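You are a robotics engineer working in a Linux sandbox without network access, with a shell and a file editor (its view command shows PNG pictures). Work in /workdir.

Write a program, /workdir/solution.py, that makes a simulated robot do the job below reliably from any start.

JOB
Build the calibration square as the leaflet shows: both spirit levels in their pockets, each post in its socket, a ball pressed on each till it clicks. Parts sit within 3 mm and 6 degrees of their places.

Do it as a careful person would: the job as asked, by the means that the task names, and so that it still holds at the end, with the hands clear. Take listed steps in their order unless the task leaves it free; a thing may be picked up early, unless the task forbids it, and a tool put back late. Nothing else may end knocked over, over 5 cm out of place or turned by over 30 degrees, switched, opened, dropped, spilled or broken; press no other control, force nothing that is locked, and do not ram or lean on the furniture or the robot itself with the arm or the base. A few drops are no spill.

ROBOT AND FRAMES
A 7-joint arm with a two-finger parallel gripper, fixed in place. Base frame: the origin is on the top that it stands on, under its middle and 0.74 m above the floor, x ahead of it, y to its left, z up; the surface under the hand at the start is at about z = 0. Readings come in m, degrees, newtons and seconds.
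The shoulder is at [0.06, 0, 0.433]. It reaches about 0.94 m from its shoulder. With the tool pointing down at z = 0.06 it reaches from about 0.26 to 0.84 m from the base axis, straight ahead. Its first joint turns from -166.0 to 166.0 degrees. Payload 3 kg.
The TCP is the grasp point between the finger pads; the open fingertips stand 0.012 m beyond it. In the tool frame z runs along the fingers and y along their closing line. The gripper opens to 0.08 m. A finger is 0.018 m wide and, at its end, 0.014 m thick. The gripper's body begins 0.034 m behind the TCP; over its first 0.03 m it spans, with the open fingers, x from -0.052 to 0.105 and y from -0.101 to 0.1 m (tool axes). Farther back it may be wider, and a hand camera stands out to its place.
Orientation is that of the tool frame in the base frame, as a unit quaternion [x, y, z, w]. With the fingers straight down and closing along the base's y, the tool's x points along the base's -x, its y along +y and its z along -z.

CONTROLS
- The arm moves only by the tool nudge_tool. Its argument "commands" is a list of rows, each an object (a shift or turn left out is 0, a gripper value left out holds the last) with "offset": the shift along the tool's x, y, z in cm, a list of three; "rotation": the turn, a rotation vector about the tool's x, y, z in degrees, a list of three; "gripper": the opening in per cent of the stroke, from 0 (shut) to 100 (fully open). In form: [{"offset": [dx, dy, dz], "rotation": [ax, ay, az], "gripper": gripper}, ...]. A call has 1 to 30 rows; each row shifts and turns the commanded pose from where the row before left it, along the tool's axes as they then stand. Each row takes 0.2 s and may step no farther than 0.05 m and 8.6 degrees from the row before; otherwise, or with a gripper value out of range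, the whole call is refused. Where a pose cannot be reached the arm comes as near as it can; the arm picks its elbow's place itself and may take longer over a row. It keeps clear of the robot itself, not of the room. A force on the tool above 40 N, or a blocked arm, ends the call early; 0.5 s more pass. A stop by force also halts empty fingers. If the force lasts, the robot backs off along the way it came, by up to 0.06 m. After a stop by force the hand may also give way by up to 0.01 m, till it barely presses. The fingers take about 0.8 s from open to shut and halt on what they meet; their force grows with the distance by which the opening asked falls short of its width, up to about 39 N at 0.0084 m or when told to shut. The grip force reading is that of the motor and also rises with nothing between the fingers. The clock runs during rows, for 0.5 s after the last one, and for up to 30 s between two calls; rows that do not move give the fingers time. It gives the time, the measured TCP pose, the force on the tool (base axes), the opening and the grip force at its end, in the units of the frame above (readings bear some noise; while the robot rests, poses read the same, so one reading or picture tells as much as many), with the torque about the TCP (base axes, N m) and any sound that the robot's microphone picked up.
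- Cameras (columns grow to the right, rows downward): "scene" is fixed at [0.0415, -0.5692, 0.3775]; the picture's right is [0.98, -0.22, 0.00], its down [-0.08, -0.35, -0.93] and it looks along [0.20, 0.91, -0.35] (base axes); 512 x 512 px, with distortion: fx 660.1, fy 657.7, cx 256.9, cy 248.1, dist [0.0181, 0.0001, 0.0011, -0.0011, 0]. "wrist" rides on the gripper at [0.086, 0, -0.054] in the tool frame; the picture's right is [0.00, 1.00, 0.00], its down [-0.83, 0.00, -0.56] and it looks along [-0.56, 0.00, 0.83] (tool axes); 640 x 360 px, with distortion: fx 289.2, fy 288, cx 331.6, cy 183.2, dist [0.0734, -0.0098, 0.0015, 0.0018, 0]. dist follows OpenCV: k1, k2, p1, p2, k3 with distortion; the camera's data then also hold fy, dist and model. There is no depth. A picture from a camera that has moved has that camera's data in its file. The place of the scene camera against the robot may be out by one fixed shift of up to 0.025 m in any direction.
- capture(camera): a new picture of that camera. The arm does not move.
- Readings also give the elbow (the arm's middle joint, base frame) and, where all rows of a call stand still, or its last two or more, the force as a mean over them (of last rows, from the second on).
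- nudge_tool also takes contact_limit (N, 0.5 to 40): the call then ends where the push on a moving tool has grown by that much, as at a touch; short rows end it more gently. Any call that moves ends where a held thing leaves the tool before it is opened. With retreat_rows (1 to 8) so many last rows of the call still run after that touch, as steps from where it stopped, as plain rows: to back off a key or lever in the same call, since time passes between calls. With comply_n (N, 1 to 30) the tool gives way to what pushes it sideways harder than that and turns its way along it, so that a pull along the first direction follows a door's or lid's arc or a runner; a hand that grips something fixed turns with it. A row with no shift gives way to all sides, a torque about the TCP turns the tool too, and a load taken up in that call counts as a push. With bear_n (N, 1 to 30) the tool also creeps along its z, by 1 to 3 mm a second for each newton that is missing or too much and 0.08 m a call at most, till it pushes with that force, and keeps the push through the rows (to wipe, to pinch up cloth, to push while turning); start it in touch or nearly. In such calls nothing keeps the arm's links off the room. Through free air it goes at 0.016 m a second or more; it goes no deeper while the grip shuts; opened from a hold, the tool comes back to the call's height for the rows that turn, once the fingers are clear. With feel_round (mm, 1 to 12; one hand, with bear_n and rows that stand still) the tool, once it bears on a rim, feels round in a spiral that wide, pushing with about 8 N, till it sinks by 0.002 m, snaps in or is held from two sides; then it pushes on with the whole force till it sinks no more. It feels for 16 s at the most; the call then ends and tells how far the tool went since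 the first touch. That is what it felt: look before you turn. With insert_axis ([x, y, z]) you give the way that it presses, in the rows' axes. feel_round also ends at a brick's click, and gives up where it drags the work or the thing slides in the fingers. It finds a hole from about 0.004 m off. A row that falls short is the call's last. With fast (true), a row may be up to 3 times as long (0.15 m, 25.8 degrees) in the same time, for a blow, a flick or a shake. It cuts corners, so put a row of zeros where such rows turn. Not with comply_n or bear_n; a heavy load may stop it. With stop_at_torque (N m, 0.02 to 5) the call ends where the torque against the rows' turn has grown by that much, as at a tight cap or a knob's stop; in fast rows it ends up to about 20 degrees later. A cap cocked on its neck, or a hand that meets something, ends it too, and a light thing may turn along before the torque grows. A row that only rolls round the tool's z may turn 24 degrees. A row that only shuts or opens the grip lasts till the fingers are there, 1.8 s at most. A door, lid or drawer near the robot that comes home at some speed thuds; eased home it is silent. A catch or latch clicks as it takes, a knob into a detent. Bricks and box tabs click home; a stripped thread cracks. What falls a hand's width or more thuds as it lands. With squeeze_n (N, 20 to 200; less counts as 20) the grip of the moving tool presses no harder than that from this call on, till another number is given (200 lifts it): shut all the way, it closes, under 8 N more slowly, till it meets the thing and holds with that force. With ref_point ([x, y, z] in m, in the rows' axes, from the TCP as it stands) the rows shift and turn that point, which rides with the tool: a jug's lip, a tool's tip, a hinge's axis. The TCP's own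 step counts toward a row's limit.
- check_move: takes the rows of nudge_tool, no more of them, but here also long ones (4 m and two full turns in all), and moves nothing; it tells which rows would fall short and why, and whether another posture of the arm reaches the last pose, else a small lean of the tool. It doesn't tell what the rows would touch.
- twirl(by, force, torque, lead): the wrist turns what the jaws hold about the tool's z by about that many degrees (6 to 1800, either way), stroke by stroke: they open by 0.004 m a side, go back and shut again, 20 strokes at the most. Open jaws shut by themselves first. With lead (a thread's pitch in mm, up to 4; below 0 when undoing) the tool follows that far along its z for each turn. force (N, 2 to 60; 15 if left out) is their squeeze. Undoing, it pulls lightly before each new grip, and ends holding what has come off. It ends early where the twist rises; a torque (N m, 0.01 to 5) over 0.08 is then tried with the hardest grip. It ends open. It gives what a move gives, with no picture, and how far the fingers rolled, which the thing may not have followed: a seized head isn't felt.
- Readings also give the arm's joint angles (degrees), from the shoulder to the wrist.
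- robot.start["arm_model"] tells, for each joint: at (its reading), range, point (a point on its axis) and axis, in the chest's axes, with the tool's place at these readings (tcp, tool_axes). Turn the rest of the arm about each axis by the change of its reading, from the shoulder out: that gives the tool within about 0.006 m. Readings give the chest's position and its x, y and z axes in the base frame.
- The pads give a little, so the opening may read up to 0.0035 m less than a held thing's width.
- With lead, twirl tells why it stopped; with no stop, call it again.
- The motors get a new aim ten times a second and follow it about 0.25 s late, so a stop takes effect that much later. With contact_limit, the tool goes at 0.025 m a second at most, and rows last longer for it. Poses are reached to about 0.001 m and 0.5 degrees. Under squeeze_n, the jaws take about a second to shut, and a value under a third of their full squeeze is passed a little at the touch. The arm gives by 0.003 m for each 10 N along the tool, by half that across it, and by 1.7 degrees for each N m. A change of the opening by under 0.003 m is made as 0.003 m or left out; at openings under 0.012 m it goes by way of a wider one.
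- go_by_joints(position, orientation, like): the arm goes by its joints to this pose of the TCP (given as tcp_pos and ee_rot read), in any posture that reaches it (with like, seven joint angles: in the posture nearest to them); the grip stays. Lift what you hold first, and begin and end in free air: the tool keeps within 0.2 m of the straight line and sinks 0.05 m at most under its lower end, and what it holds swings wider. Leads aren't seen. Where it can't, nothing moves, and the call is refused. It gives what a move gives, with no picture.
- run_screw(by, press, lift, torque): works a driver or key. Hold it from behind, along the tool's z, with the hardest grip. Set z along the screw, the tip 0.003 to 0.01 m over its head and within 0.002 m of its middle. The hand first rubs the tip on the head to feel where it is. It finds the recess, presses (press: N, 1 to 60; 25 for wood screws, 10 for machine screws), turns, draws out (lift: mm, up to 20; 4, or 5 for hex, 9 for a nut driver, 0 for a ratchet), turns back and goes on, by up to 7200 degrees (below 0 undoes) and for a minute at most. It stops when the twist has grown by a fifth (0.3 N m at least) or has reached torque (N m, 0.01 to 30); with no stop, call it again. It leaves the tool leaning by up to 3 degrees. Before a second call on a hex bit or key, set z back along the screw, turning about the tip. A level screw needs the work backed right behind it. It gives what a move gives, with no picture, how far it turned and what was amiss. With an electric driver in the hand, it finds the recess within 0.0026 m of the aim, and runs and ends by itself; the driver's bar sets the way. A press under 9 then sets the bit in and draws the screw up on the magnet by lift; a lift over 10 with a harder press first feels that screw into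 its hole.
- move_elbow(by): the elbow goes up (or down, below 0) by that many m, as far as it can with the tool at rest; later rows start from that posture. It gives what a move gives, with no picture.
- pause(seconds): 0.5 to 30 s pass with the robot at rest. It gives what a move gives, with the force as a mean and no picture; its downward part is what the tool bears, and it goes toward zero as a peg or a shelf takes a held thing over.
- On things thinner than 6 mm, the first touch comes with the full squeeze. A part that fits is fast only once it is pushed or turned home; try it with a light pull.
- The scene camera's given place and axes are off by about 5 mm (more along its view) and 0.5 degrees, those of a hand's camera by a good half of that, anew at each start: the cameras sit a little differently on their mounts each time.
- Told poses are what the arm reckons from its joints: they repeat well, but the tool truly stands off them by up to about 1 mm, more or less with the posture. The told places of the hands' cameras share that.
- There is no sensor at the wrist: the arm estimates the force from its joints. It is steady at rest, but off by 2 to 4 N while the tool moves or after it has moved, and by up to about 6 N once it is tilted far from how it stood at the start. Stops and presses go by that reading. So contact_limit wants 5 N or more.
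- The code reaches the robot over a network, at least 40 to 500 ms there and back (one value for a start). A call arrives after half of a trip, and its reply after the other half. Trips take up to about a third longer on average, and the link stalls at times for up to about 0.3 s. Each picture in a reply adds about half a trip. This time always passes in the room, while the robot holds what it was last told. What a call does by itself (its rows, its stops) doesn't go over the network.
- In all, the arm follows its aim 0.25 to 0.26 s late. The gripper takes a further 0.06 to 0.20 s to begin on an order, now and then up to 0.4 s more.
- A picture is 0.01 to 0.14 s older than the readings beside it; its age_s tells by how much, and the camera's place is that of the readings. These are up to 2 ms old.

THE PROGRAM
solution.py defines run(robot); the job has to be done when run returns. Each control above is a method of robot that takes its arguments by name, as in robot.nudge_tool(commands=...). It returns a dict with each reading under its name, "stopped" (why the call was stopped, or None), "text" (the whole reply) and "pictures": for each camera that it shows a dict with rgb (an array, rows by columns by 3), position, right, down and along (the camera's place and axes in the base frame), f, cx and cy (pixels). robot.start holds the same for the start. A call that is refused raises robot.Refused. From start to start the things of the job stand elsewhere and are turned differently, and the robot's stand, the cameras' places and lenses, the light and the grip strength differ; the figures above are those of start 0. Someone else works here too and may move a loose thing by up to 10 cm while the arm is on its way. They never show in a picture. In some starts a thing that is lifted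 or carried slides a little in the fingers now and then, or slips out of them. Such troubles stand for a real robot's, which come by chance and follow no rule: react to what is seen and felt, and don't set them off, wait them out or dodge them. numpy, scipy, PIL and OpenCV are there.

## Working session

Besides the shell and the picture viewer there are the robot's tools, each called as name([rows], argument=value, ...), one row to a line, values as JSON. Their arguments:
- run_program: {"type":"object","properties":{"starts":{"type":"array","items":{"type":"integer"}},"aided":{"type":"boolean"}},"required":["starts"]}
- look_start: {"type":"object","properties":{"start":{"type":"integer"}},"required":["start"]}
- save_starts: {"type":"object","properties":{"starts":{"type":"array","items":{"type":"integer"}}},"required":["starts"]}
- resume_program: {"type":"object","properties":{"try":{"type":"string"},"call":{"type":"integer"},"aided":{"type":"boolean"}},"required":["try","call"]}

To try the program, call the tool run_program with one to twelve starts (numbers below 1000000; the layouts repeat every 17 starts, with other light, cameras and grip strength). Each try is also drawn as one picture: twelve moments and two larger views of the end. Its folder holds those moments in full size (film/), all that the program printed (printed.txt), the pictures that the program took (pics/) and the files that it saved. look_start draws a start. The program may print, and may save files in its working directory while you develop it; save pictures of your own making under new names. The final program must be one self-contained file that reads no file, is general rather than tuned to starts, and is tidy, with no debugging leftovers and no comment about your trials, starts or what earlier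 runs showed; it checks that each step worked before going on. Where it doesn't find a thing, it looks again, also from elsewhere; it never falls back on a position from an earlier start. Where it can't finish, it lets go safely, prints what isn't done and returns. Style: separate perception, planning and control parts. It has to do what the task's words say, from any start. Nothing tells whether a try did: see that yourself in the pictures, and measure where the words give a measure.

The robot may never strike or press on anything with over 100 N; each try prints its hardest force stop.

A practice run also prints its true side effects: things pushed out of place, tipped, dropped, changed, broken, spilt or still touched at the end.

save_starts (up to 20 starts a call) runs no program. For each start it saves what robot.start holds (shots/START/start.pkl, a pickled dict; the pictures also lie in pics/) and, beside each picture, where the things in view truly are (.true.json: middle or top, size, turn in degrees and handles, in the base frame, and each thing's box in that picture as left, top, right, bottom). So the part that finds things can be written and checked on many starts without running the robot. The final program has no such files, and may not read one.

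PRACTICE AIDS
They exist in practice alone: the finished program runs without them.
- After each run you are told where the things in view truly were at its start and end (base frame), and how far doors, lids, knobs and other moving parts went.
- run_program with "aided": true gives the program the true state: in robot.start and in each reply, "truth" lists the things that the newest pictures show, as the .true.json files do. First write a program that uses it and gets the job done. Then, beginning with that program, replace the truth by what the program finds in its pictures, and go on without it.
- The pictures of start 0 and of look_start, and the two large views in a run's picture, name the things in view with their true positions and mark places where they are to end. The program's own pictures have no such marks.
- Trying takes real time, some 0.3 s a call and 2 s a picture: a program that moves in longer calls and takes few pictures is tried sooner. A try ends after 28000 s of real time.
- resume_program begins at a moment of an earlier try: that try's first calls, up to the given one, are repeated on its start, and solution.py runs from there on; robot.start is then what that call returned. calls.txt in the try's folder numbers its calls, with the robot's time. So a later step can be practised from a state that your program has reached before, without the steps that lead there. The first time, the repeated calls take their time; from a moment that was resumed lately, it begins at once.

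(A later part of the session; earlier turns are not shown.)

run_program(starts=[116,99,120,121,122,123,124,125,126,127,128,133], aided=true)

```text
start 116: the program ran to its end; ended at 536 s after 370 calls; force stops 0; side effects: none; picture: runs/034_start116/film.png
truly, at the start (base frame, m): calibration frame middle [0.396, 0.281, 0.016], turned 8.0 degrees; spirit level middle [0.737, 0.454, 0.008], turned 139.0 degrees; spirit level middle [0.588, 0.452, 0.008], turned -136.0 degrees; red post middle [0.136, 0.327, 0.032], turned -11.0 degrees; yellow post middle [0.038, 0.346, 0.052], turned -11.0 degrees; green post middle [0.186, 0.318, 0.042], turned -11.0 degrees; blue post middle [0.087, 0.337, 0.062], turned -11.0 degrees; marker ball middle [0.683, 0.345, 0.01], turned 74.0 degrees; marker ball middle [0.617, 0.443, 0.01], turned 159.0 degrees; marker ball middle [0.738, 0.224, 0.01], turned 117.0 degrees; marker ball middle [0.679, 0.134, 0.01], turned -115.0 degrees; leaflet middle [0.305, 0.525, 0.133], turned -3.0 degrees; post board middle [0.112, 0.332, 0.01], turned -11.0 degrees; ball board middle [0.66, 0.3, 0.009], turned 0.0 degrees
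truly, at the end (base frame, m): calibration frame middle [0.396, 0.281, 0.016], turned 8.0 degrees; spirit level middle [0.287, 0.266, 0.026], turned -82.0 degrees; spirit level middle [0.453, 0.22, 0.026], turned -172.0 degrees; red post middle [0.296, 0.199, 0.044], turned -1.0 degrees; yellow post middle [0.39, 0.212, 0.064], turned -139.0 degrees; green post middle [0.514, 0.228, 0.054], turned -19.0 degrees; blue post middle [0.278, 0.333, 0.074], turned -64.0 degrees; marker ball middle [0.39, 0.212, 0.112], turned -23.0 degrees; marker ball middle [0.278, 0.333, 0.132], turned -44.0 degrees; marker ball middle [0.514, 0.228, 0.092], turned 5.0 degrees; marker ball middle [0.296, 0.199, 0.072], turned -122.0 degrees; ball board middle [0.66, 0.3, 0.009], turned 0.0 degrees; post board middle [0.112, 0.333, 0.01], turned -10.0 degrees; leaflet middle [0.305, 0.525, 0.133], turned -3.0 degrees
real 591 s cpu 62 s calls 371

start 99: the program ran to its end; ended at 617 s after 370 calls; force stops 0; side effects: none; picture: runs/034_start99/film.png
truly, at the start (base frame, m): calibration frame middle [0.396, 0.281, 0.016], turned 8.0 degrees; spirit level middle [0.737, 0.454, 0.008], turned 139.0 degrees; spirit level middle [0.588, 0.452, 0.008], turned -136.0 degrees; red post middle [0.136, 0.327, 0.032], turned -11.0 degrees; yellow post middle [0.038, 0.346, 0.052], turned -11.0 degrees; green post middle [0.185, 0.318, 0.042], turned -11.0 degrees; blue post middle [0.087, 0.337, 0.062], turned -11.0 degrees; marker ball middle [0.683, 0.345, 0.01], turned 74.0 degrees; marker ball middle [0.617, 0.443, 0.01], turned 159.0 degrees; marker ball middle [0.738, 0.224, 0.01], turned 117.0 degrees; marker ball middle [0.679, 0.134, 0.01], turned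 -115.0 degrees; leaflet middle [0.305, 0.526, 0.133], turned -3.0 degrees; post board middle [0.112, 0.332, 0.01], turned -11.0 degrees; ball board middle [0.66, 0.3, 0.009], turned 0.0 degrees
truly, at the end (base frame, m): calibration frame middle [0.396, 0.281, 0.016], turned 8.0 degrees; spirit level middle [0.287, 0.267, 0.026], turned -82.0 degrees; spirit level middle [0.453, 0.22, 0.026], turned -172.0 degrees; red post middle [0.296, 0.199, 0.044], turned -1.0 degrees; yellow post middle [0.39, 0.212, 0.064], turned 12.0 degrees; green post middle [0.514, 0.229, 0.054], turned -79.0 degrees; blue post middle [0.278, 0.333, 0.074], turned 26.0 degrees; marker ball middle [0.39, 0.212, 0.112], turned -23.0 degrees; marker ball middle [0.278, 0.333, 0.132], turned -44.0 degrees; marker ball middle [0.514, 0.229, 0.092], turned 155.0 degrees; marker ball middle [0.296, 0.199, 0.072], turned -122.0 degrees; ball board middle [0.66, 0.3, 0.009], turned 0.0 degrees
real 644 s cpu 61 s calls 371

start 120: the program ran to its end; ended at 545 s after 379 calls; force stops 0; side effects: none; picture: runs/034_start120/film.png
truly, at the start (base frame, m): calibration frame middle [0.414, 0.106, 0.016], turned -104.0 degrees; spirit level middle [0.377, 0.28, 0.008], turned -3.0 degrees; spirit level middle [0.617, 0.376, 0.008], turned -102.0 degrees; red post middle [0.314, 0.333, 0.032], turned 2.0 degrees; yellow post middle [0.214, 0.329, 0.052], turned 2.0 degrees; green post middle [0.363, 0.334, 0.042], turned 2.0 degrees; blue post middle [0.264, 0.331, 0.062], turned 2.0 degrees; marker ball middle [0.766, 0.31, 0.022], turned -54.0 degrees; marker ball middle [0.799, 0.18, 0.01], turned 27.0 degrees; marker ball middle [0.542, 0.325, 0.01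], turned 81.0 degrees; marker ball middle [0.618, 0.134, 0.01], turned -172.0 degrees
truly, at the end (base frame, m): calibration frame middle [0.414, 0.106, 0.016], turned -104.0 degrees; spirit level middle [0.44, 0.213, 0.026], turned -14.0 degrees; spirit level middle [0.337, 0.076, 0.026], turned -103.0 degrees; red post middle [0.374, 0.229, 0.044], turned 80.0 degrees; yellow post middle [0.351, 0.137, 0.064], turned 18.0 degrees; green post middle [0.322, 0.015, 0.054], turned -12.0 degrees; blue post middle [0.505, 0.197, 0.074], turned 124.0 degrees; marker ball middle [0.505, 0.197, 0.132], turned 110.0 degrees; marker ball middle [0.374, 0.229, 0.072], turned -93.0 degrees; marker ball middle [0.351, 0.137, 0.112], turned 114.0 degrees; marker ball middle [0.322, 0.015, 0.092], turned 157.0 degrees; post board middle [0.287, 0.332, 0.01], turned 1.0 degrees
At the yellow post: the yellow post slipped out of the fingers.
real 618 s cpu 67 s calls 380

start 121: the program ran to its end; ended at 518 s after 340 calls; force stops 0; side effects: none; picture: runs/034_start121/film.png
truly, at the start (base frame, m): calibration frame middle [0.357, 0.214, 0.016], turned -83.0 degrees; spirit level middle [0.519, 0.185, 0.008], turned 40.0 degrees; spirit level middle [0.672, 0.163, 0.008], turned 91.0 degrees; red post middle [0.136, 0.415, 0.032], turned -35.0 degrees; yellow post middle [0.054, 0.472, 0.052], turned -35.0 degrees; green post middle [0.177, 0.387, 0.042], turned -35.0 degrees; blue post middle [0.095, 0.444, 0.062], turned -35.0 degrees; marker ball middle [0.756, 0.175, 0.01], turned -37.0 degrees; marker ball middle [0.628, 0.118, 0.01], turned 165.0 degrees; marker ball middle [0.54, 0.117, 0.01], turned -43.0 degrees; marker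 ball middle [0.553, 0.379, 0.01], turned 141.0 degrees; post board middle [0.115, 0.43, 0.01], turned -35.0 degrees; leaflet middle [0.501, 0.524, 0.133], turned -4.0 degrees
truly, at the end (base frame, m): calibration frame middle [0.357, 0.214, 0.016], turned -83.0 degrees; spirit level middle [0.344, 0.324, 0.026], turned 7.0 degrees; spirit level middle [0.295, 0.159, 0.026], turned 97.0 degrees; red post middle [0.276, 0.315, 0.044], turned -86.0 degrees; yellow post middle [0.288, 0.221, 0.064], turned -101.0 degrees; green post middle [0.303, 0.097, 0.054], turned -57.0 degrees; blue post middle [0.411, 0.331, 0.074], turned 168.0 degrees; marker ball middle [0.276, 0.315, 0.072], turned -136.0 degrees; marker ball middle [0.303, 0.097, 0.092], turned 156.0 degrees; marker ball middle [0.288, 0.221, 0.112], turned -50.0 degrees; marker ball middle [0.411, 0.331, 0.132], turned -137.0 degrees; leaflet middle [0.501, 0.524, 0.133], turned -4.0 degrees; ball board middle [0.66, 0.3, 0.009], turned 0.0 degrees
real 610 s cpu 71 s calls 341

start 122: the program ran to its end; ended at 570 s after 391 calls; force stops 0; side effects: none; picture: runs/034_start122/film.png
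truly, at the start (base frame, m): calibration frame middle [0.102, -0.267, 0.016], turned -163.0 degrees; spirit level middle [0.062, -0.704, 0.008], turned -143.0 degrees; spirit level middle [0.159, -0.63, 0.008], turned -110.0 degrees; red post middle [0.287, -0.028, 0.032], turned -122.0 degrees; yellow post middle [0.34, 0.057, 0.052], turned -122.0 degrees; green post middle [0.261, -0.07, 0.042], turned -122.0 degrees; blue post middle [0.314, 0.015, 0.062], turned -122.0 degrees; marker ball middle [0.322, -0.268, 0.01], turned 86.0 degrees; marker ball middle [0.245, -0.645, 0.01], turned -118.0 degrees; marker ball middle [0.251, -0.719, 0.01], turned -177.0 degrees; marker ball middle [0.375, -0.359, 0.01], turned -33.0 degrees
truly, at the end (base frame, m): calibration frame middle [0.102, -0.267, 0.016], turned -163.0 degrees; spirit level middle [0.207, -0.235, 0.026], turned -73.0 degrees; spirit level middle [0.036, -0.216, 0.026], turned 17.0 degrees; red post middle [0.186, -0.17, 0.044], turned -89.0 degrees; yellow post middle [0.096, -0.198, 0.064], turned 150.0 degrees; green post middle [-0.023, -0.235, 0.054], turned 153.0 degrees; blue post middle [0.227, -0.299, 0.074], turned 155.0 degrees; marker ball middle [0.186, -0.17, 0.072], turned 59.0 degrees; marker ball middle [-0.023, -0.235, 0.092], turned 35.0 degrees; marker ball middle [0.096, -0.198, 0.112], turned -69.0 degrees; marker ball middle [0.227, -0.299, 0.132], turned -121.0 degrees; leaflet middle [0.53, -0.289, 0.133], turned -88.0 degrees; post board middle [0.301, -0.006, 0.01], turned -122.0 degrees; ball board middle [0.3, -0.61, 0.009], turned -90.0 degrees
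At the blue post: the blue post slipped out of the fingers.
real 642 s cpu 81 s calls 392

start 123: the program ran to its end; ended at 539 s after 353 calls; force stops 0; side effects: none; picture: runs/034_start123/film.png
truly, at the start (base frame, m): calibration frame middle [0.49, 0.286, 0.016], turned -105.0 degrees; spirit level middle [0.04, 0.327, 0.008], turned -44.0 degrees; spirit level middle [0.148, 0.306, 0.008], turned -172.0 degrees; red post middle [0.784, 0.273, 0.032], turned 148.0 degrees; yellow post middle [0.869, 0.22, 0.052], turned 148.0 degrees; green post middle [0.742, 0.299, 0.042], turned 148.0 degrees; blue post middle [0.827, 0.247, 0.062], turned 148.0 degrees; marker ball middle [0.297, 0.331, 0.01], turned 163.0 degrees; marker ball middle [0.283, 0.28, 0.01], turned 74.0 degrees; marker ball middle [0.117, 0.267, 0.01], turned 34.0 degrees; marker ball middle [0.271, 0.209, 0.01], turned -23.0 degrees; ball board middle [0.19, 0.15, 0.009], turned 180.0 degrees
truly, at the end (base frame, m): calibration frame middle [0.49, 0.286, 0.016], turned -105.0 degrees; spirit level middle [0.413, 0.258, 0.026], turned -105.0 degrees; spirit level middle [0.52, 0.392, 0.026], turned -15.0 degrees; red post middle [0.454, 0.41, 0.044], turned 10.0 degrees; yellow post middle [0.429, 0.319, 0.064], turned 13.0 degrees; green post middle [0.396, 0.198, 0.054], turned -16.0 degrees; blue post middle [0.585, 0.374, 0.074], turned -18.0 degrees; marker ball middle [0.454, 0.41, 0.072], turned 13.0 degrees; marker ball middle [0.396, 0.198, 0.092], turned 28.0 degrees; marker ball middle [0.585, 0.374, 0.132], turned -177.0 degrees; marker ball middle [0.429, 0.319, 0.112], turned 20.0 degrees
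real 611 s cpu 65 s calls 354

start 124: the program ran to its end; ended at 787 s after 495 calls; force stops 0; side effects: none; picture: runs/034_start124/film.png
truly, at the start (base frame, m): calibration frame middle [0.532, -0.18, 0.016], turned 98.0 degrees; spirit level middle [0.233, -0.23, 0.008], turned 38.0 degrees; spirit level middle [0.242, -0.117, 0.008], turned -135.0 degrees; red post middle [0.774, -0.187, 0.032], turned -155.0 degrees; yellow post middle [0.865, -0.145, 0.052], turned -155.0 degrees; green post middle [0.729, -0.208, 0.042], turned -155.0 degrees; blue post middle [0.82, -0.166, 0.062], turned -155.0 degrees; marker ball middle [0.103, -0.27, 0.01], turned 119.0 degrees; marker ball middle [0.183, -0.237, 0.01], turned -121.0 degrees; marker ball middle [0.363, -0.375, 0.009], turned -140.0 degrees; marker ball middle [0.133, -0.371, 0.01], turned -12.0 degrees; ball board middle [0.283, -0.324, 0.009], turned -175.0 degrees; leaflet middle [0.52, -0.486, 0.133], turned 179.0 degrees
truly, at the end (base frame, m): calibration frame middle [0.532, -0.18, 0.016], turned 98.0 degrees; spirit level middle [0.592, -0.123, 0.026], turned -83.0 degrees; spirit level middle [0.546, -0.29, 0.026], turned -172.0 degrees; red post middle [0.614, -0.28, 0.044], turned -57.0 degrees; yellow post middle [0.601, -0.186, 0.064], turned -11.0 degrees; green post middle [0.584, -0.062, 0.054], turned 17.0 degrees; blue post middle [0.48, -0.298, 0.074], turned 1.0 degrees; marker ball middle [0.584, -0.062, 0.092], turned 112.0 degrees; marker ball middle [0.601, -0.186, 0.112], turned -53.0 degrees; marker ball middle [0.48, -0.298, 0.132], turned 99.0 degrees; marker ball middle [0.614, -0.28, 0.072], turned 102.0 degrees; post board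 middle [0.797, -0.176, 0.01], turned -155.0 degrees
real 836 s cpu 119 s calls 496

start 125: the program ran to its end; ended at 529 s after 381 calls; force stops 0; side effects: none; picture: runs/034_start125/film.png
truly, at the start (base frame, m): calibration frame middle [0.501, 0.084, 0.016], turned -133.0 degrees; spirit level middle [0.163, -0.189, 0.008], turned 147.0 degrees; spirit level middle [0.291, 0.005, 0.008], turned -91.0 degrees; red post middle [0.675, 0.308, 0.032], turned -159.0 degrees; yellow post middle [0.768, 0.344, 0.052], turned -159.0 degrees; green post middle [0.628, 0.29, 0.042], turned -159.0 degrees; blue post middle [0.722, 0.326, 0.062], turned -159.0 degrees; marker ball middle [0.243, -0.231, 0.01], turned 24.0 degrees; marker ball middle [0.201, -0.148, 0.01], turned 49.0 degrees; marker ball middle [0.29, 0.05, 0.01], turned -61.0 degrees; marker ball middle [0.388, -0.098, 0.022], turned -158.0 degrees; ball board middle [0.341, -0.134, 0.009], turned -128.0 degrees; leaflet middle [0.668, -0.059, 0.133], turned -138.0 degrees
truly, at the end (base frame, m): calibration frame middle [0.501, 0.084, 0.016], turned -133.0 degrees; spirit level middle [0.419, 0.095, 0.026], turned -133.0 degrees; spirit level middle [0.577, 0.164, 0.026], turned -43.0 degrees; red post middle [0.527, 0.21, 0.044], turned 54.0 degrees; yellow post middle [0.462, 0.141, 0.064], turned 6.0 degrees; green post middle [0.377, 0.05, 0.054], turned -175.0 degrees; blue post middle [0.626, 0.118, 0.074], turned 157.0 degrees; marker ball middle [0.527, 0.21, 0.072], turned 160.0 degrees; marker ball middle [0.626, 0.118, 0.132], turned -175.0 degrees; marker ball middle [0.377, 0.05, 0.092], turned -44.0 degrees; marker ball middle [0.462, 0.141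, 0.112], turned 128.0 degrees; leaflet middle [0.668, -0.059, 0.133], turned -138.0 degrees; ball board middle [0.341, -0.134, 0.009], turned -128.0 degrees; post board middle [0.698, 0.317, 0.01], turned -159.0 degrees
real 625 s cpu 66 s calls 382

start 126: the program ran to its end; ended at 538 s after 352 calls; force stops 0; side effects: none; picture: runs/034_start126/film.png
truly, at the start (base frame, m): calibration frame middle [0.533, 0.269, 0.016], turned -38.0 degrees; spirit level middle [0.441, 0.141, 0.008], turned 65.0 degrees; spirit level middle [0.257, -0.151, 0.008], turned 114.0 degrees; red post middle [0.713, 0.384, 0.032], turned -119.0 degrees; yellow post middle [0.762, 0.472, 0.052], turned -119.0 degrees; green post middle [0.689, 0.341, 0.042], turned -119.0 degrees; blue post middle [0.738, 0.428, 0.062], turned -119.0 degrees; marker ball middle [0.429, -0.056, 0.01], turned 114.0 degrees; marker ball middle [0.534, -0.015, 0.01], turned -132.0 degrees; marker ball middle [0.429, 0.082, 0.01], turned -102.0 degrees; marker ball middle [0.342, 0.16, 0.01], turned 38.0 degrees; post board middle [0.725, 0.406, 0.01], turned -119.0 degrees; ball board middle [0.382, -0.043, 0.009], turned -135.0 degrees; leaflet middle [0.72, -0.054, 0.133], turned -136.0 degrees
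truly, at the end (base frame, m): calibration frame middle [0.533, 0.269, 0.016], turned -38.0 degrees; spirit level middle [0.53, 0.186, 0.026], turned -38.0 degrees; spirit level middle [0.446, 0.337, 0.026], turned -128.0 degrees; red post middle [0.405, 0.283, 0.044], turned 70.0 degrees; yellow post middle [0.48, 0.225, 0.064], turned 37.0 degrees; green post middle [0.579, 0.149, 0.054], turned 67.0 degrees; blue post middle [0.487, 0.39, 0.074], turned 81.0 degrees; marker ball middle [0.48, 0.225, 0.112], turned 39.0 degrees; marker ball middle [0.405, 0.283, 0.072], turned -140.0 degrees; marker ball middle [0.579, 0.149, 0.092], turned -161.0 degrees; marker ball middle [0.487, 0.39, 0.132], turned -2.0 degrees; ball board middle [0.382, -0.043, 0.009], turned -135.0 degrees
real 630 s cpu 66 s calls 353

start 127: the program ran to its end; ended at 590 s after 437 calls; force stops 0; side effects: none; picture: runs/034_start127/film.png
truly, at the start (base frame, m): calibration frame middle [0.473, -0.202, 0.016], turned 101.0 degrees; spirit level middle [0.774, -0.258, 0.008], turned -10.0 degrees; spirit level middle [0.824, -0.342, 0.008], turned 156.0 degrees; red post middle [0.246, -0.21, 0.032], turned -22.0 degrees; yellow post middle [0.153, -0.173, 0.052], turned -22.0 degrees; green post middle [0.292, -0.228, 0.042], turned -22.0 degrees; blue post middle [0.199, -0.191, 0.062], turned -22.0 degrees; marker ball middle [0.827, -0.275, 0.01], turned -106.0 degrees; marker ball middle [0.822, -0.162, 0.01], turned -101.0 degrees; marker ball middle [0.702, -0.051, 0.01], turned 124.0 degrees; marker ball middle [0.707, -0.094, 0.022], turned -121.0 degrees; leaflet middle [0.453, 0.154, 0.133], turned -3.0 degrees; post board middle [0.223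, -0.2, 0.01], turned -22.0 degrees
truly, at the end (base frame, m): calibration frame middle [0.473, -0.202, 0.016], turned 101.0 degrees; spirit level middle [0.53, -0.141, 0.026], turned 101.0 degrees; spirit level middle [0.831, -0.409, 0.008], turned 150.0 degrees; red post middle [0.561, -0.297, 0.044], turned 0.0 degrees; yellow post middle [0.542, -0.204, 0.064], turned 79.0 degrees; green post middle [0.518, -0.081, 0.054], turned -176.0 degrees; blue post middle [0.428, -0.323, 0.074], turned 2.0 degrees; marker ball middle [0.428, -0.323, 0.132], turned 10.0 degrees; marker ball middle [0.518, -0.081, 0.092], turned 105.0 degrees; marker ball middle [0.561, -0.297, 0.072], turned -44.0 degrees; marker ball middle [0.542, -0.204, 0.112], turned -95.0 degrees; leaflet middle [0.453, 0.154, 0.133], turned -3.0 degrees; post board middle [0.223, -0.201, 0.01], turned -22.0 degrees; ball board middle [0.76, -0.1, 0.009], turned 0.0 degrees
At the level in the short arm: the spirit level is no longer where it was.
At the level in the short arm: no part for it is in reach.
At the level in the short arm: no part for it is in reach.
At the level in the short arm: no part for it is in reach.
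At the level in the short arm: no part for it is in reach.
At the level in the short arm: no part for it is in reach.
At the level in the short arm: no part for it is in reach.
At the level in the short arm: no part for it is in reach.
At the level in the short arm: no part for it is in reach.
At the level in the short arm: no part for it is in reach.
At the level in the short arm: no part for it is in reach.
At the level in the short arm: no part for it is in reach.
Not done: the level in the short arm.
real 672 s cpu 93 s calls 438

start 128: the program ran to its end; ended at 538 s after 372 calls; force stops 0; side effects: none; picture: runs/034_start128/film.png
truly, at the start (base frame, m): calibration frame middle [0.479, 0.268, 0.016], turned 115.0 degrees; spirit level middle [0.432, -0.149, 0.008], turned 67.0 degrees; spirit level middle [0.371, 0.112, 0.008], turned 48.0 degrees; red post middle [0.642, 0.417, 0.032], turned -167.0 degrees; yellow post middle [0.739, 0.439, 0.052], turned -167.0 degrees; green post middle [0.593, 0.406, 0.042], turned -167.0 degrees; blue post middle [0.691, 0.428, 0.062], turned -167.0 degrees; marker ball middle [0.255, -0.084, 0.01], turned 5.0 degrees; marker ball middle [0.582, 0.063, 0.01], turned 117.0 degrees; marker ball middle [0.276, -0.035, 0.01], turned -66.0 degrees; marker ball middle [0.395, 0.025, 0.01], turned 147.0 degrees; post board middle [0.666, 0.422, 0.01], turned -167.0 degrees
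truly, at the end (base frame, m): calibration frame middle [0.478, 0.268, 0.016], turned 115.0 degrees; spirit level middle [0.525, 0.169, 0.026], turned 26.0 degrees; spirit level middle [0.518, 0.34, 0.026], turned -64.0 degrees; red post middle [0.587, 0.198, 0.044], turned -23.0 degrees; yellow post middle [0.545, 0.284, 0.064], turned 14.0 degrees; green post middle [0.492, 0.396, 0.054], turned 59.0 degrees; blue post middle [0.464, 0.14, 0.074], turned -172.0 degrees; marker ball middle [0.545, 0.284, 0.112], turned 91.0 degrees; marker ball middle [0.464, 0.14, 0.132], turned 22.0 degrees; marker ball middle [0.492, 0.396, 0.092], turned -12.0 degrees; marker ball middle [0.587, 0.198, 0.072], turned 127.0 degrees
real 629 s cpu 63 s calls 373

start 133: the program ran to its end; ended at 751 s after 488 calls; force stops 0; side effects: none; picture: runs/034_start133/film.png
truly, at the start (base frame, m): calibration frame middle [0.396, 0.281, 0.016], turned 8.0 degrees; spirit level middle [0.737, 0.454, 0.008], turned 139.0 degrees; spirit level middle [0.588, 0.452, 0.008], turned -136.0 degrees; red post middle [0.136, 0.327, 0.032], turned -11.0 degrees; yellow post middle [0.038, 0.346, 0.052], turned -11.0 degrees; green post middle [0.185, 0.318, 0.042], turned -11.0 degrees; blue post middle [0.087, 0.337, 0.062], turned -11.0 degrees; marker ball middle [0.683, 0.345, 0.01], turned 74.0 degrees; marker ball middle [0.617, 0.443, 0.01], turned 159.0 degrees; marker ball middle [0.738, 0.224, 0.01], turned 117.0 degrees; marker ball middle [0.679, 0.134, 0.01], turned -115.0 degrees; leaflet middle [0.305, 0.526, 0.133], turned -3.0 degrees; post board middle [0.112, 0.332, 0.01], turned -11.0 degrees
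truly, at the end (base frame, m): calibration frame middle [0.396, 0.281, 0.016], turned 7.0 degrees; spirit level middle [0.287, 0.267, 0.026], turned -83.0 degrees; spirit level middle [0.452, 0.22, 0.026], turned -173.0 degrees; red post middle [0.295, 0.2, 0.044], turned 0.0 degrees; yellow post middle [0.39, 0.212, 0.064], turned -4.0 degrees; green post middle [0.513, 0.228, 0.054], turned 41.0 degrees; blue post middle [0.278, 0.333, 0.074], turned 58.0 degrees; marker ball middle [0.278, 0.333, 0.132], turned -124.0 degrees; marker ball middle [0.39, 0.212, 0.112], turned -134.0 degrees; marker ball middle [0.295, 0.2, 0.072], turned 109.0 degrees; marker ball middle [0.513, 0.228, 0.092], turned 71.0 degrees; post board middle [0.112, 0.332, 0.01], turned -10.0 degrees; leaflet middle [0.305, 0.526, 0.133], turned -3.0 degrees; ball board middle [0.66, 0.3, 0.009], turned 0.0 degrees
At the ball on the yellow post: the ball is turned otherwise than it seemed.
At the ball on the blue post: the ball is turned otherwise than it seemed.
real 880 s cpu 201 s calls 489
```

```bash
cd /workdir/dev; ls; wc -l src/*.py; cat build.py; ls /workdir/runs | tail -15
```

```text
a.png
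b.png
b1.py
b2.py
b3.py
b4.py
b5.py
ba0.py
bc.py
build.py
c1.py
cal.py
calls.py
cam.py
ce.py
ce2.py
ce3.py
ce4.py
chk.py
crops.py
cs.py
d1.py
d2.py
d3.py
d4.py
d5.py
d6.py
d7.py
d8.py
ds.py
e029.txt
e1.py
e2.py
e3.py
e4.py
e5.py
e_.py
ed.py
fh.py
fk0.py
fp
fp0.py
fp1.py
fp2.py
fp3.py
fp4.py
fplist.txt
fpres0.pkl
fpres1.pkl
fr.py
h0.py
h1.py
h2.py
hand0.py
he.py
he10.py
he2.py
he3.py
he4.py
he5.py
he6.py
he7.py
he8.py
he9.py
hs.py
hv.py
kin0.py
lf.py
lib.py
logwrap.py
lp.py
lp2.py
lp3.py
lr.py
lv.pkl
lv.py
meas.py
meas2.py
mont.py
ms0.png
ms1.png
ms2.png
mw0.png
mw1.png
mw2.png
new_track.py
ns.py
ns2.py
ns3.py
o1.txt
o2.txt
old_new_collar.txt
old_slip.py
p1.py
pe.py
pics.py
plotlay.py
ps.pkl
ps.py
pt.py
pt2.py
pt3.py
q1.py
q10.py
q11.py
q12.py
q13.py
q14.py
q15.py
q2.py
q3.py
q4.py
q5.py
q6.py
q7.py
q8.py
q9.py
r1.py
r2.py
replay.py
s1.py
s2.py
sl.py
sl2.py
sp.py
src
st.py
t1.py
t2.py
t3.py
t4.py
t5.py
t6.py
t7.py
t8.py
t9.py
t_.txt
te.py
tile.py
tr.sh
trap.py
truth.py
truthlog.py
ts.py
tw.py
ws.py
x_oracle.py
x_probe.py
x_probe2.py
x_survey.py
xlib.py
   440 src/10_geometry.py
   234 src/20_views.py
   129 src/30_finding.py
   340 src/32_parts.py
   181 src/34_tracking.py
   159 src/40_planning.py
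    86 src/42_looking.py
   313 src/44_grasping.py
   115 src/50_control.py
   220 src/52_hand.py
   141 src/60_job.py
  2358 total
#!/usr/bin/env python3
# build.py [extra files...]: concatenates src/*.py (+ extras) into ../solution.py
import glob,sys,os
os.chdir(os.path.dirname(os.path.abspath(__file__)))
s=''.join(open(f).read() for f in sorted(glob.glob('src/*.py')))
for f in sys.argv[1:]: s+='\n'+open(f).read()
open('../solution.py','w').write(s.rstrip('\n')+'\n')
print(len(s.splitlines()),'lines')
032_start118
032_start119
033_start108
034_start116
034_start120
034_start121
034_start122
034_start123
034_start124
034_start125
034_start126
034_start127
034_start128
034_start133
034_start99
```

```bash
cd /workdir/dev; cat src/60_job.py
```

```text
# =============================================================================================
# The job
# =============================================================================================

class Job:
    """Looks the table over, fills the places in the leaflet's order, and checks the work."""

    LOOKS_A_ROUND, ROUNDS = 3, 6
    TRIES_A_PLACE = 15

    def __init__(self, robot):
        self.arm, self.world = Arm(robot), World()
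        self.hand = Hand(self.arm, self.world)
        self.avoided = []
        self.tries = dict.fromkeys(self.world.places, 0)
        self.once_filled = set()

    @contextmanager
    def noting_setbacks(self, doing):
        try:
            yield
        except Setback as setback:
            print(f"{doing}: {setback}.")

    def survey(self):
        """Looks all round from high up, then from wherever that tells most."""
        views, tools = [self.arm.look()], panorama(self.arm.tool)
        self.arm.slide(shifted(self.arm.aim, (tools[0] - self.arm.aim)[:3, 3]), step=0.04)
        for tool, joints, reached in zip(tools, *solve_joints(np.array(tools))):
            with self.noting_setbacks("Looking round"):
                if reached:
                    self.arm.follow([joints], tool)
                    views.append(self.arm.look())
        update_world(self.world, views, calibrate=True)
        self.search([], self.world.things, views)

    def search(self, hints, wanted, survey_views=None):
        """Looks from one new place after another, near the hints first, till the wanted things and those just lost are found."""
        world, arm, surveying = self.world, self.arm, survey_views is not None
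        if world.hold is None and arm.opening < STROKE - 0.005:
            arm.grip(STROKE)
        views = survey_views or [arm.look().past(world.hold)]
        for done in range(self.ROUNDS):
            lost = [thing for thing in world.missing if thing in wanted or thing.last_seen is not None]
            if done > surveying and not lost:
                break
            where = hints + [thing.last_seen for thing in lost if thing.last_seen is not None]
            for lookout in plan_looks(world, views, where if done < self.ROUNDS // 2 else [], arm.joints, self.LOOKS_A_ROUND):
                with self.noting_setbacks("Looking round"):
                    self.hand.travel(lookout.joints, lookout.tool)
                    views.append(self.hand.look())
            update_world(world, views, calibrate=surveying)
        for thing in world.things:
            thing.last_seen = None

    def open_places(self):
        """The places that are still to fill and whose holders stand ready, in their order."""
        return [place for place in self.world.places if place.occupant is None and place.ready and self.tries[place] < self.TRIES_A_PLACE]

    def work_at(self, place):
        """Brings a part to the place, or a step nearer to it."""
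        world = self.world
        if world.hold is None:
            way = plan_pick(world, place, self.avoided)
            shove = plan_shove(world, place.parts[0], self.avoided) if way is None or way.cost > RISKY else None
            if shove is not None:
                self.attempt(self.hand.shove, shove)
                return self.search([], place.parts)
            if way is None:
                self.tries[place] += self.TRIES_A_PLACE // 3
                raise Setback("no part for it is in reach")
            self.attempt(self.hand.take, way)
        way = way_to_put(world, world.hold, place, self.avoided) if world.hold.part in place.parts else None
        if way is not None:
            self.attempt(self.hand.put, way)
        else:
            self.set_down()
            self.search([self.arm.tool[:3, 3]], [])

    def set_down(self):
        way = way_to_stopover(self.world, self.world.hold, free_spots(self.world), self.avoided)
        if way is None:
            raise Setback("there is nowhere to put the part")
        self.attempt(self.hand.put, way)
        self.avoided.append((way.tool, Setback.blame))

    def attempt(self, step, way):
        """Takes a step along a way; a way that fails is shunned from then on."""
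        try:
            step(way)
        except Setback as setback:
            self.avoided.append((way.tool, setback.blame))
            raise

    def build(self):
        """Fills the open places. One that was given up is tried again when another has been filled, for that may have made room."""
        while self.open_places():
            place = self.open_places()[0]
            self.tries[place] += 1
            try:
                self.work_at(place)
            except Setback as setback:
                print(f"At {place.name}: {setback}.")
                self.recover(place, setback)
            if place.occupant is not None and place not in self.once_filled:
                self.once_filled.add(place)
                self.tries = {other: min(count, 2 * self.TRIES_A_PLACE // 3) for other, count in self.tries.items()}

    def recover(self, place, setback):
        """Backs off and, unless all is plain, looks how things stand."""
        spot = self.arm.tool[:3, 3]
        with self.noting_setbacks("Backing off"):
            self.hand.back_off()
            if isinstance(setback, Mismatch):
                return
            self.hand.rise()
        self.search([spot], place.parts + [place.holder])

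    def let_go(self):
        """Sets down whatever is still in the hand, on a free spot if it can, and takes the hand away."""
        for put_away in (self.set_down, self.set_down, self.hand.put_straight_down):
            with self.noting_setbacks("Letting go"):
                self.hand.back_off()
                if self.world.hold is not None:
                    put_away()
                self.hand.rise()
                return

    def run(self):
        self.survey()
        while self.open_places():
            self.build()
            self.search([place.pose[:3, 3] for place in self.world.places if place.occupant and place.ready], [])
        self.let_go()
        for place in self.world.places:
            if place.occupant is None or not place.ready:
                print(f"Not done: {place.name}.")


def run(robot):
    Job(robot).run()
```

```bash
cd /workdir/dev; cat tr.sh; head -c 2500 ../runs/034_start127/printed.txt; echo; ls ../runs/034_start127; head -60 ../runs/034_start127/trace.txt | cut -c1-200
```

```text
#!/bin/bash
# tr.sh run from to
awk -v a=$2 -v b=$3 '$1>=a && $1<=b' ../runs/$1/trace.txt | grep -v "sits_at.*None" | cut -c1-${4:-140}
At the level in the short arm: the spirit level is no longer where it was.
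At the level in the short arm: no part for it is in reach.
At the level in the short arm: no part for it is in reach.
At the level in the short arm: no part for it is in reach.
At the level in the short arm: no part for it is in reach.
At the level in the short arm: no part for it is in reach.
At the level in the short arm: no part for it is in reach.
At the level in the short arm: no part for it is in reach.
At the level in the short arm: no part for it is in reach.
At the level in the short arm: no part for it is in reach.
At the level in the short arm: no part for it is in reach.
At the level in the short arm: no part for it is in reach.
Not done: the level in the short arm.
real 672 s cpu 93 s calls 438

calls.txt
film
film.png
log.pkl
pics
printed.txt
solution.py
trace.txt
  10 update_world 5 views missing ['blue post', 'ball', 'ball', 'ball'] (7s)
  18 update_world 8 views missing [] (7s)
  27 update_world 11 views missing [] (5s)
  27 plan_pick spirit level c0.1 at [ 0.774 -0.258  0.019] yaw 169 tilt -8 open 23 rise 8 -> None 
  32 track spirit level n1 sup 1.00 seen 1.00 d [-0.5  0.3 -0.3] turn [0.  0.  0.1] 
  34 track spirit level n2 sup 1.00 seen 1.00 d [-0.1  0.2  0.4] turn [ 0.   0.  -0.1] 
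  36 track spirit level n3 sup 1.00 seen 1.00 d [-0.  -0.1 -0.1] turn [0.  0.  0.1] 
  39 fit_hold sup 1.00 seen 0.66 d [ 0.1  0.4 -0.1] turn [ 0.1 -1.   0.2] 
  39 take done width 14.0 
  49 fit_hold sup 0.99 seen 0.66 d [ 0.1  0.  -0. ] turn [-0.   0.1 -0.1] 
  50 track frame n1 sup 0.97 seen 0.23 d [-0.9  0.6 -1.3] turn [ 0.   0.  -0.1] 
  52 fit_hold sup 1.00 seen 0.66 d [ 0.1  0.  -0.1] turn [-0.1  0.1 -0.2] 
  52 track frame n2 sup 0.95 seen 0.25 d [ 0.  -0.1  0.2] turn [0. 0. 0.] 
  54 fit_hold sup 1.00 seen 0.68 d [ 0.1  0.  -0.1] turn [ 0.2  0.  -0.1] 
  54 track frame n3 sup 0.86 seen 0.32 d [-0.1  0.   0. ] turn [ 0.   0.  -0.1] 
  55 _insert off [-0.2  0.2  0.4] F [0.8 0.7 0.6] 
  58 put done spirit level c1.3 at [ 0.531 -0.144  0.039] yaw -79 tilt -7 open 22 rise 7 -> the level in the long arm (2s)
  58 plan_pick spirit level c1.6 at [ 0.816 -0.338  0.021] yaw -24 tilt 25 open 23 rise 25 -> None 
  63 track spirit level n1 sup 1.00 seen 1.00 d [-0.8 -0.4  0.3] turn [0.  0.  0.3] 
  65 is_gone spirit level 
  65 forget spirit level 
  65 take SETBACK the spirit level is no longer where it was
  76 update_world 4 views missing [] (2s)
  76 plan_pick None 
  83 update_world 4 views missing [] 
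  83 plan_pick None 
  91 update_world 4 views missing [] 
  91 plan_pick None 
  98 update_world 4 views missing [] 
  98 plan_pick red post c2.5 at [ 0.245 -0.209  0.044] yaw 120 tilt 8 open 20 rise 8 -> None 
 102 track red post n1 sup 0.97 seen 1.00 d [ 1.  -0.9 -0. ] turn [-0.1 -0.  -0. ] 
 104 track red post n2 sup 0.94 seen 1.00 d [-0.  -0.   0.4] turn [-0.1 -0.  -0. ] 
 106 track red post n3 sup 0.86 seen 1.00 d [ 0.2 -0.2 -0.3] turn [-0.1 -0.1 -0. ] 
 109 fit_hold sup 0.91 seen 0.51 d [-0.3  0.9 -0.2] turn [-0.1 -0.3 -0. ] 
 109 take done width 11.8 
 120 fit_hold sup 0.92 seen 0.50 d [-0.1 -0.2  0. ] turn [ 0.2 -0.2  0. ] 
 121 track frame n1 sup 0.85 seen 0.45 d [ 0.   0.3 -0. ] turn [ 0.  0. -0.] 
 123 fit_hold sup 0.91 seen 0.50 d [-0.  0.  0.] turn [ 0. -0. -0.] 
 123 track frame n2 sup 0.84 seen 0.44 d [ 0.1 -0.   0. ] turn [ 0.  0. -0.] 
 125 fit_hold sup 0.90 seen 0.50 d [-0.  0.  0.] turn [-0.   0.2 -0. ] 
 125 track frame n3 sup 0.79 seen 0.44 d [-0.   0.  -0.1] turn [0. 0. 0.] 
 126 _insert off [ 1.1 -0.9  0.7] F [ 3.1 -1.   1.4] 
 129 put done red post c0.1 at [ 0.56  -0.297  0.055] yaw 145 tilt 8 open 19 rise 8 -> the red post (3s)
 129 plan_pick None 
 138 update_world 4 views missing [] 
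 138 plan_pick yellow post c3.2 at [ 0.153 -0.172  0.084] yaw 60 tilt 30 open 20 rise 30 -> None 
 143 track yellow post n1 sup 1.00 seen 1.00 d [-0.  -0.6 -0. ] turn [ 0.4 -0.2  0. ] 
 145 track yellow post n2 sup 0.95 seen 1.00 d [ 0.2 -0.4  0.1] turn [-0.3 -0.1  0. ] 
 147 track yellow post n3 sup 0.94 seen 1.00 d [0.2 0.  0.2] turn [ 0.1 -0.2  0. ] 
 150 fit_hold sup 0.83 seen 0.58 d [0.  0.2 0. ] turn [ 0.2 -0.   0.1] 
 150 take done width 11.2 
 156 fit_hold sup 0.89 seen 0.56 d [-0.1  0.  -0.1] turn [-0.1 -0.1 -0.1] 
 157 track frame n1 sup 0.94 seen 0.96 d [ 0.5 -0.  -0.1] turn [0. 0. 0.] 
 159 fit_hold sup 0.81 seen 0.56 d [0.1 0.  0.1] turn [-0.   0.1  0. ] 
 159 track frame n2 sup 0.90 seen 0.94 d [-0.1  0.   0.1] turn [0. 0. 0.] 
 161 fit_hold sup 0.84 seen 0.56 d [0. 0. 0.] turn [-0. -0.  0.] 
 161 track frame n3 sup 0.86 seen 0.92 d [-0.   0.  -0.1] turn [0. 0. 0.] 
 162 _insert off [ 0.9 -0.5  1.1] F [-1.   2.8  1.5] 
 165 put done yellow post c0.8 at [ 0.542 -0.204  0.095] yaw 160 tilt 30 open 19 rise 30 -> the yellow post (3s)
 165 plan_pick None 
```

```bash
cd /workdir/dev; cat truthlog.py; OMP_NUM_THREADS=1 python truthlog.py 034_start127 2>&1 | head -40 | cut -c1-200
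```

```text
# truthlog run [from to]: prints every change of the true state along a run
import pickle,sys,numpy as np
run=sys.argv[1]; a,b=(int(sys.argv[2]),int(sys.argv[3])) if len(sys.argv)>2 else (0,9999)
L=pickle.load(open(f'/workdir/runs/{run}/log.pkl','rb')); known=[]
for i,(n,k,r) in enumerate(L):
    if 'tcp_pos' in r: tcp=np.array(r['tcp_pos'])
    for t in r.get('truth') or []:
        c=np.array(t['centre'])
        if np.linalg.norm(c-tcp)<.06 and c[2]>.02 and 'frame' not in t['name'] and 'board' not in t['name']: continue
        if not any(o['name']==t['name'] and np.linalg.norm(c-o['centre'])<.0016 and abs(o['tilt']-t['tilt'])<2 and ('frame' not in t['name'] or o['yaw']==t['yaw']) for o in known):
            known.append(t)
            if a<=i<=b and i>10: print(i,t['name'],t['centre'],'yaw',t['yaw'],'tilt',t['tilt'])
11 ball board [0.76, -0.1, 0.009] yaw 0.0 tilt 0
57 spirit level [0.53, -0.141, 0.026] yaw 101.0 tilt 0
64 spirit level [0.831, -0.409, 0.008] yaw 150.0 tilt 0
128 red post [0.56, -0.297, 0.044] yaw -1.0 tilt 0
164 yellow post [0.542, -0.204, 0.064] yaw 79.0 tilt 0
201 blue post [0.428, -0.323, 0.074] yaw 2.0 tilt 0
239 green post [0.518, -0.081, 0.054] yaw -176.0 tilt 0
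284 marker ball [0.561, -0.297, 0.072] yaw -44.0 tilt 0
329 marker ball [0.518, -0.081, 0.092] yaw 105.0 tilt 0
371 marker ball [0.542, -0.204, 0.112] yaw -95.0 tilt 0
421 marker ball [0.428, -0.323, 0.132] yaw 10.0 tilt 0
```

```bash
cd /workdir/dev; python build.py; cat > unused.py <<'E'
import ast,re,collections
s=open('../solution.py').read(); t=ast.parse(s)
names=collections.Counter()
for n in ast.walk(t):
    if isinstance(n,ast.Name) and isinstance(n.ctx,ast.Load): names[n.id]+=1
    elif isinstance(n,ast.Attribute) and isinstance(n.ctx,ast.Load): names[n.attr]+=1
defs=[]
for n in ast.walk(t):
    if isinstance(n,(ast.FunctionDef,ast.ClassDef)): defs.append((n.name,n.lineno))
    elif isinstance(n,(ast.Import,ast.ImportFrom)): defs+=[((a.asname or a.name).split('.')[0],n.lineno) for a in n.names]
    elif isinstance(n,ast.Name) and isinstance(n.ctx,ast.Store): defs.append((n.id,n.lineno))
    elif isinstance(n,ast.Attribute) and isinstance(n.ctx,ast.Store): defs.append((n.attr,n.lineno))
print([d for d in defs if not names[d[0]] and not d[0].startswith('__') and d[0]!='_'])
for f in ast.walk(t):
    if isinstance(f,ast.FunctionDef):
        used={n.id for n in ast.walk(f) if isinstance(n,ast.Name) and isinstance(n.ctx,ast.Load)}
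        un=[a.arg for a in f.args.args if a.arg not in used and a.arg not in('self','cls')]
        un+=[n.id for n in ast.walk(f) if isinstance(n,ast.Name) and isinstance(n.ctx,ast.Store) and n.id not in used and n.id!='_']
        if un: print(f.name,f.lineno,un)
print(max(len(l) for l in s.splitlines()), sum(len(l)>140 for l in s.splitlines()), len(s))
E
python unused.py; grep -n -i -E "open\(|pickle|truth|debug|trial|start [0-9]|earlier run|TODO|imwrite|save" ../solution.py | head; grep -n "print(" ../solution.py
```

```text
2358 lines
[('on_plane', 535)]
weigh 1831 ['best']
164 19 121816
2240:            print(f"{doing}: {setback}.")
2320:                print(f"At {place.name}: {setback}.")
2354:                print(f"Not done: {place.name}.")
```

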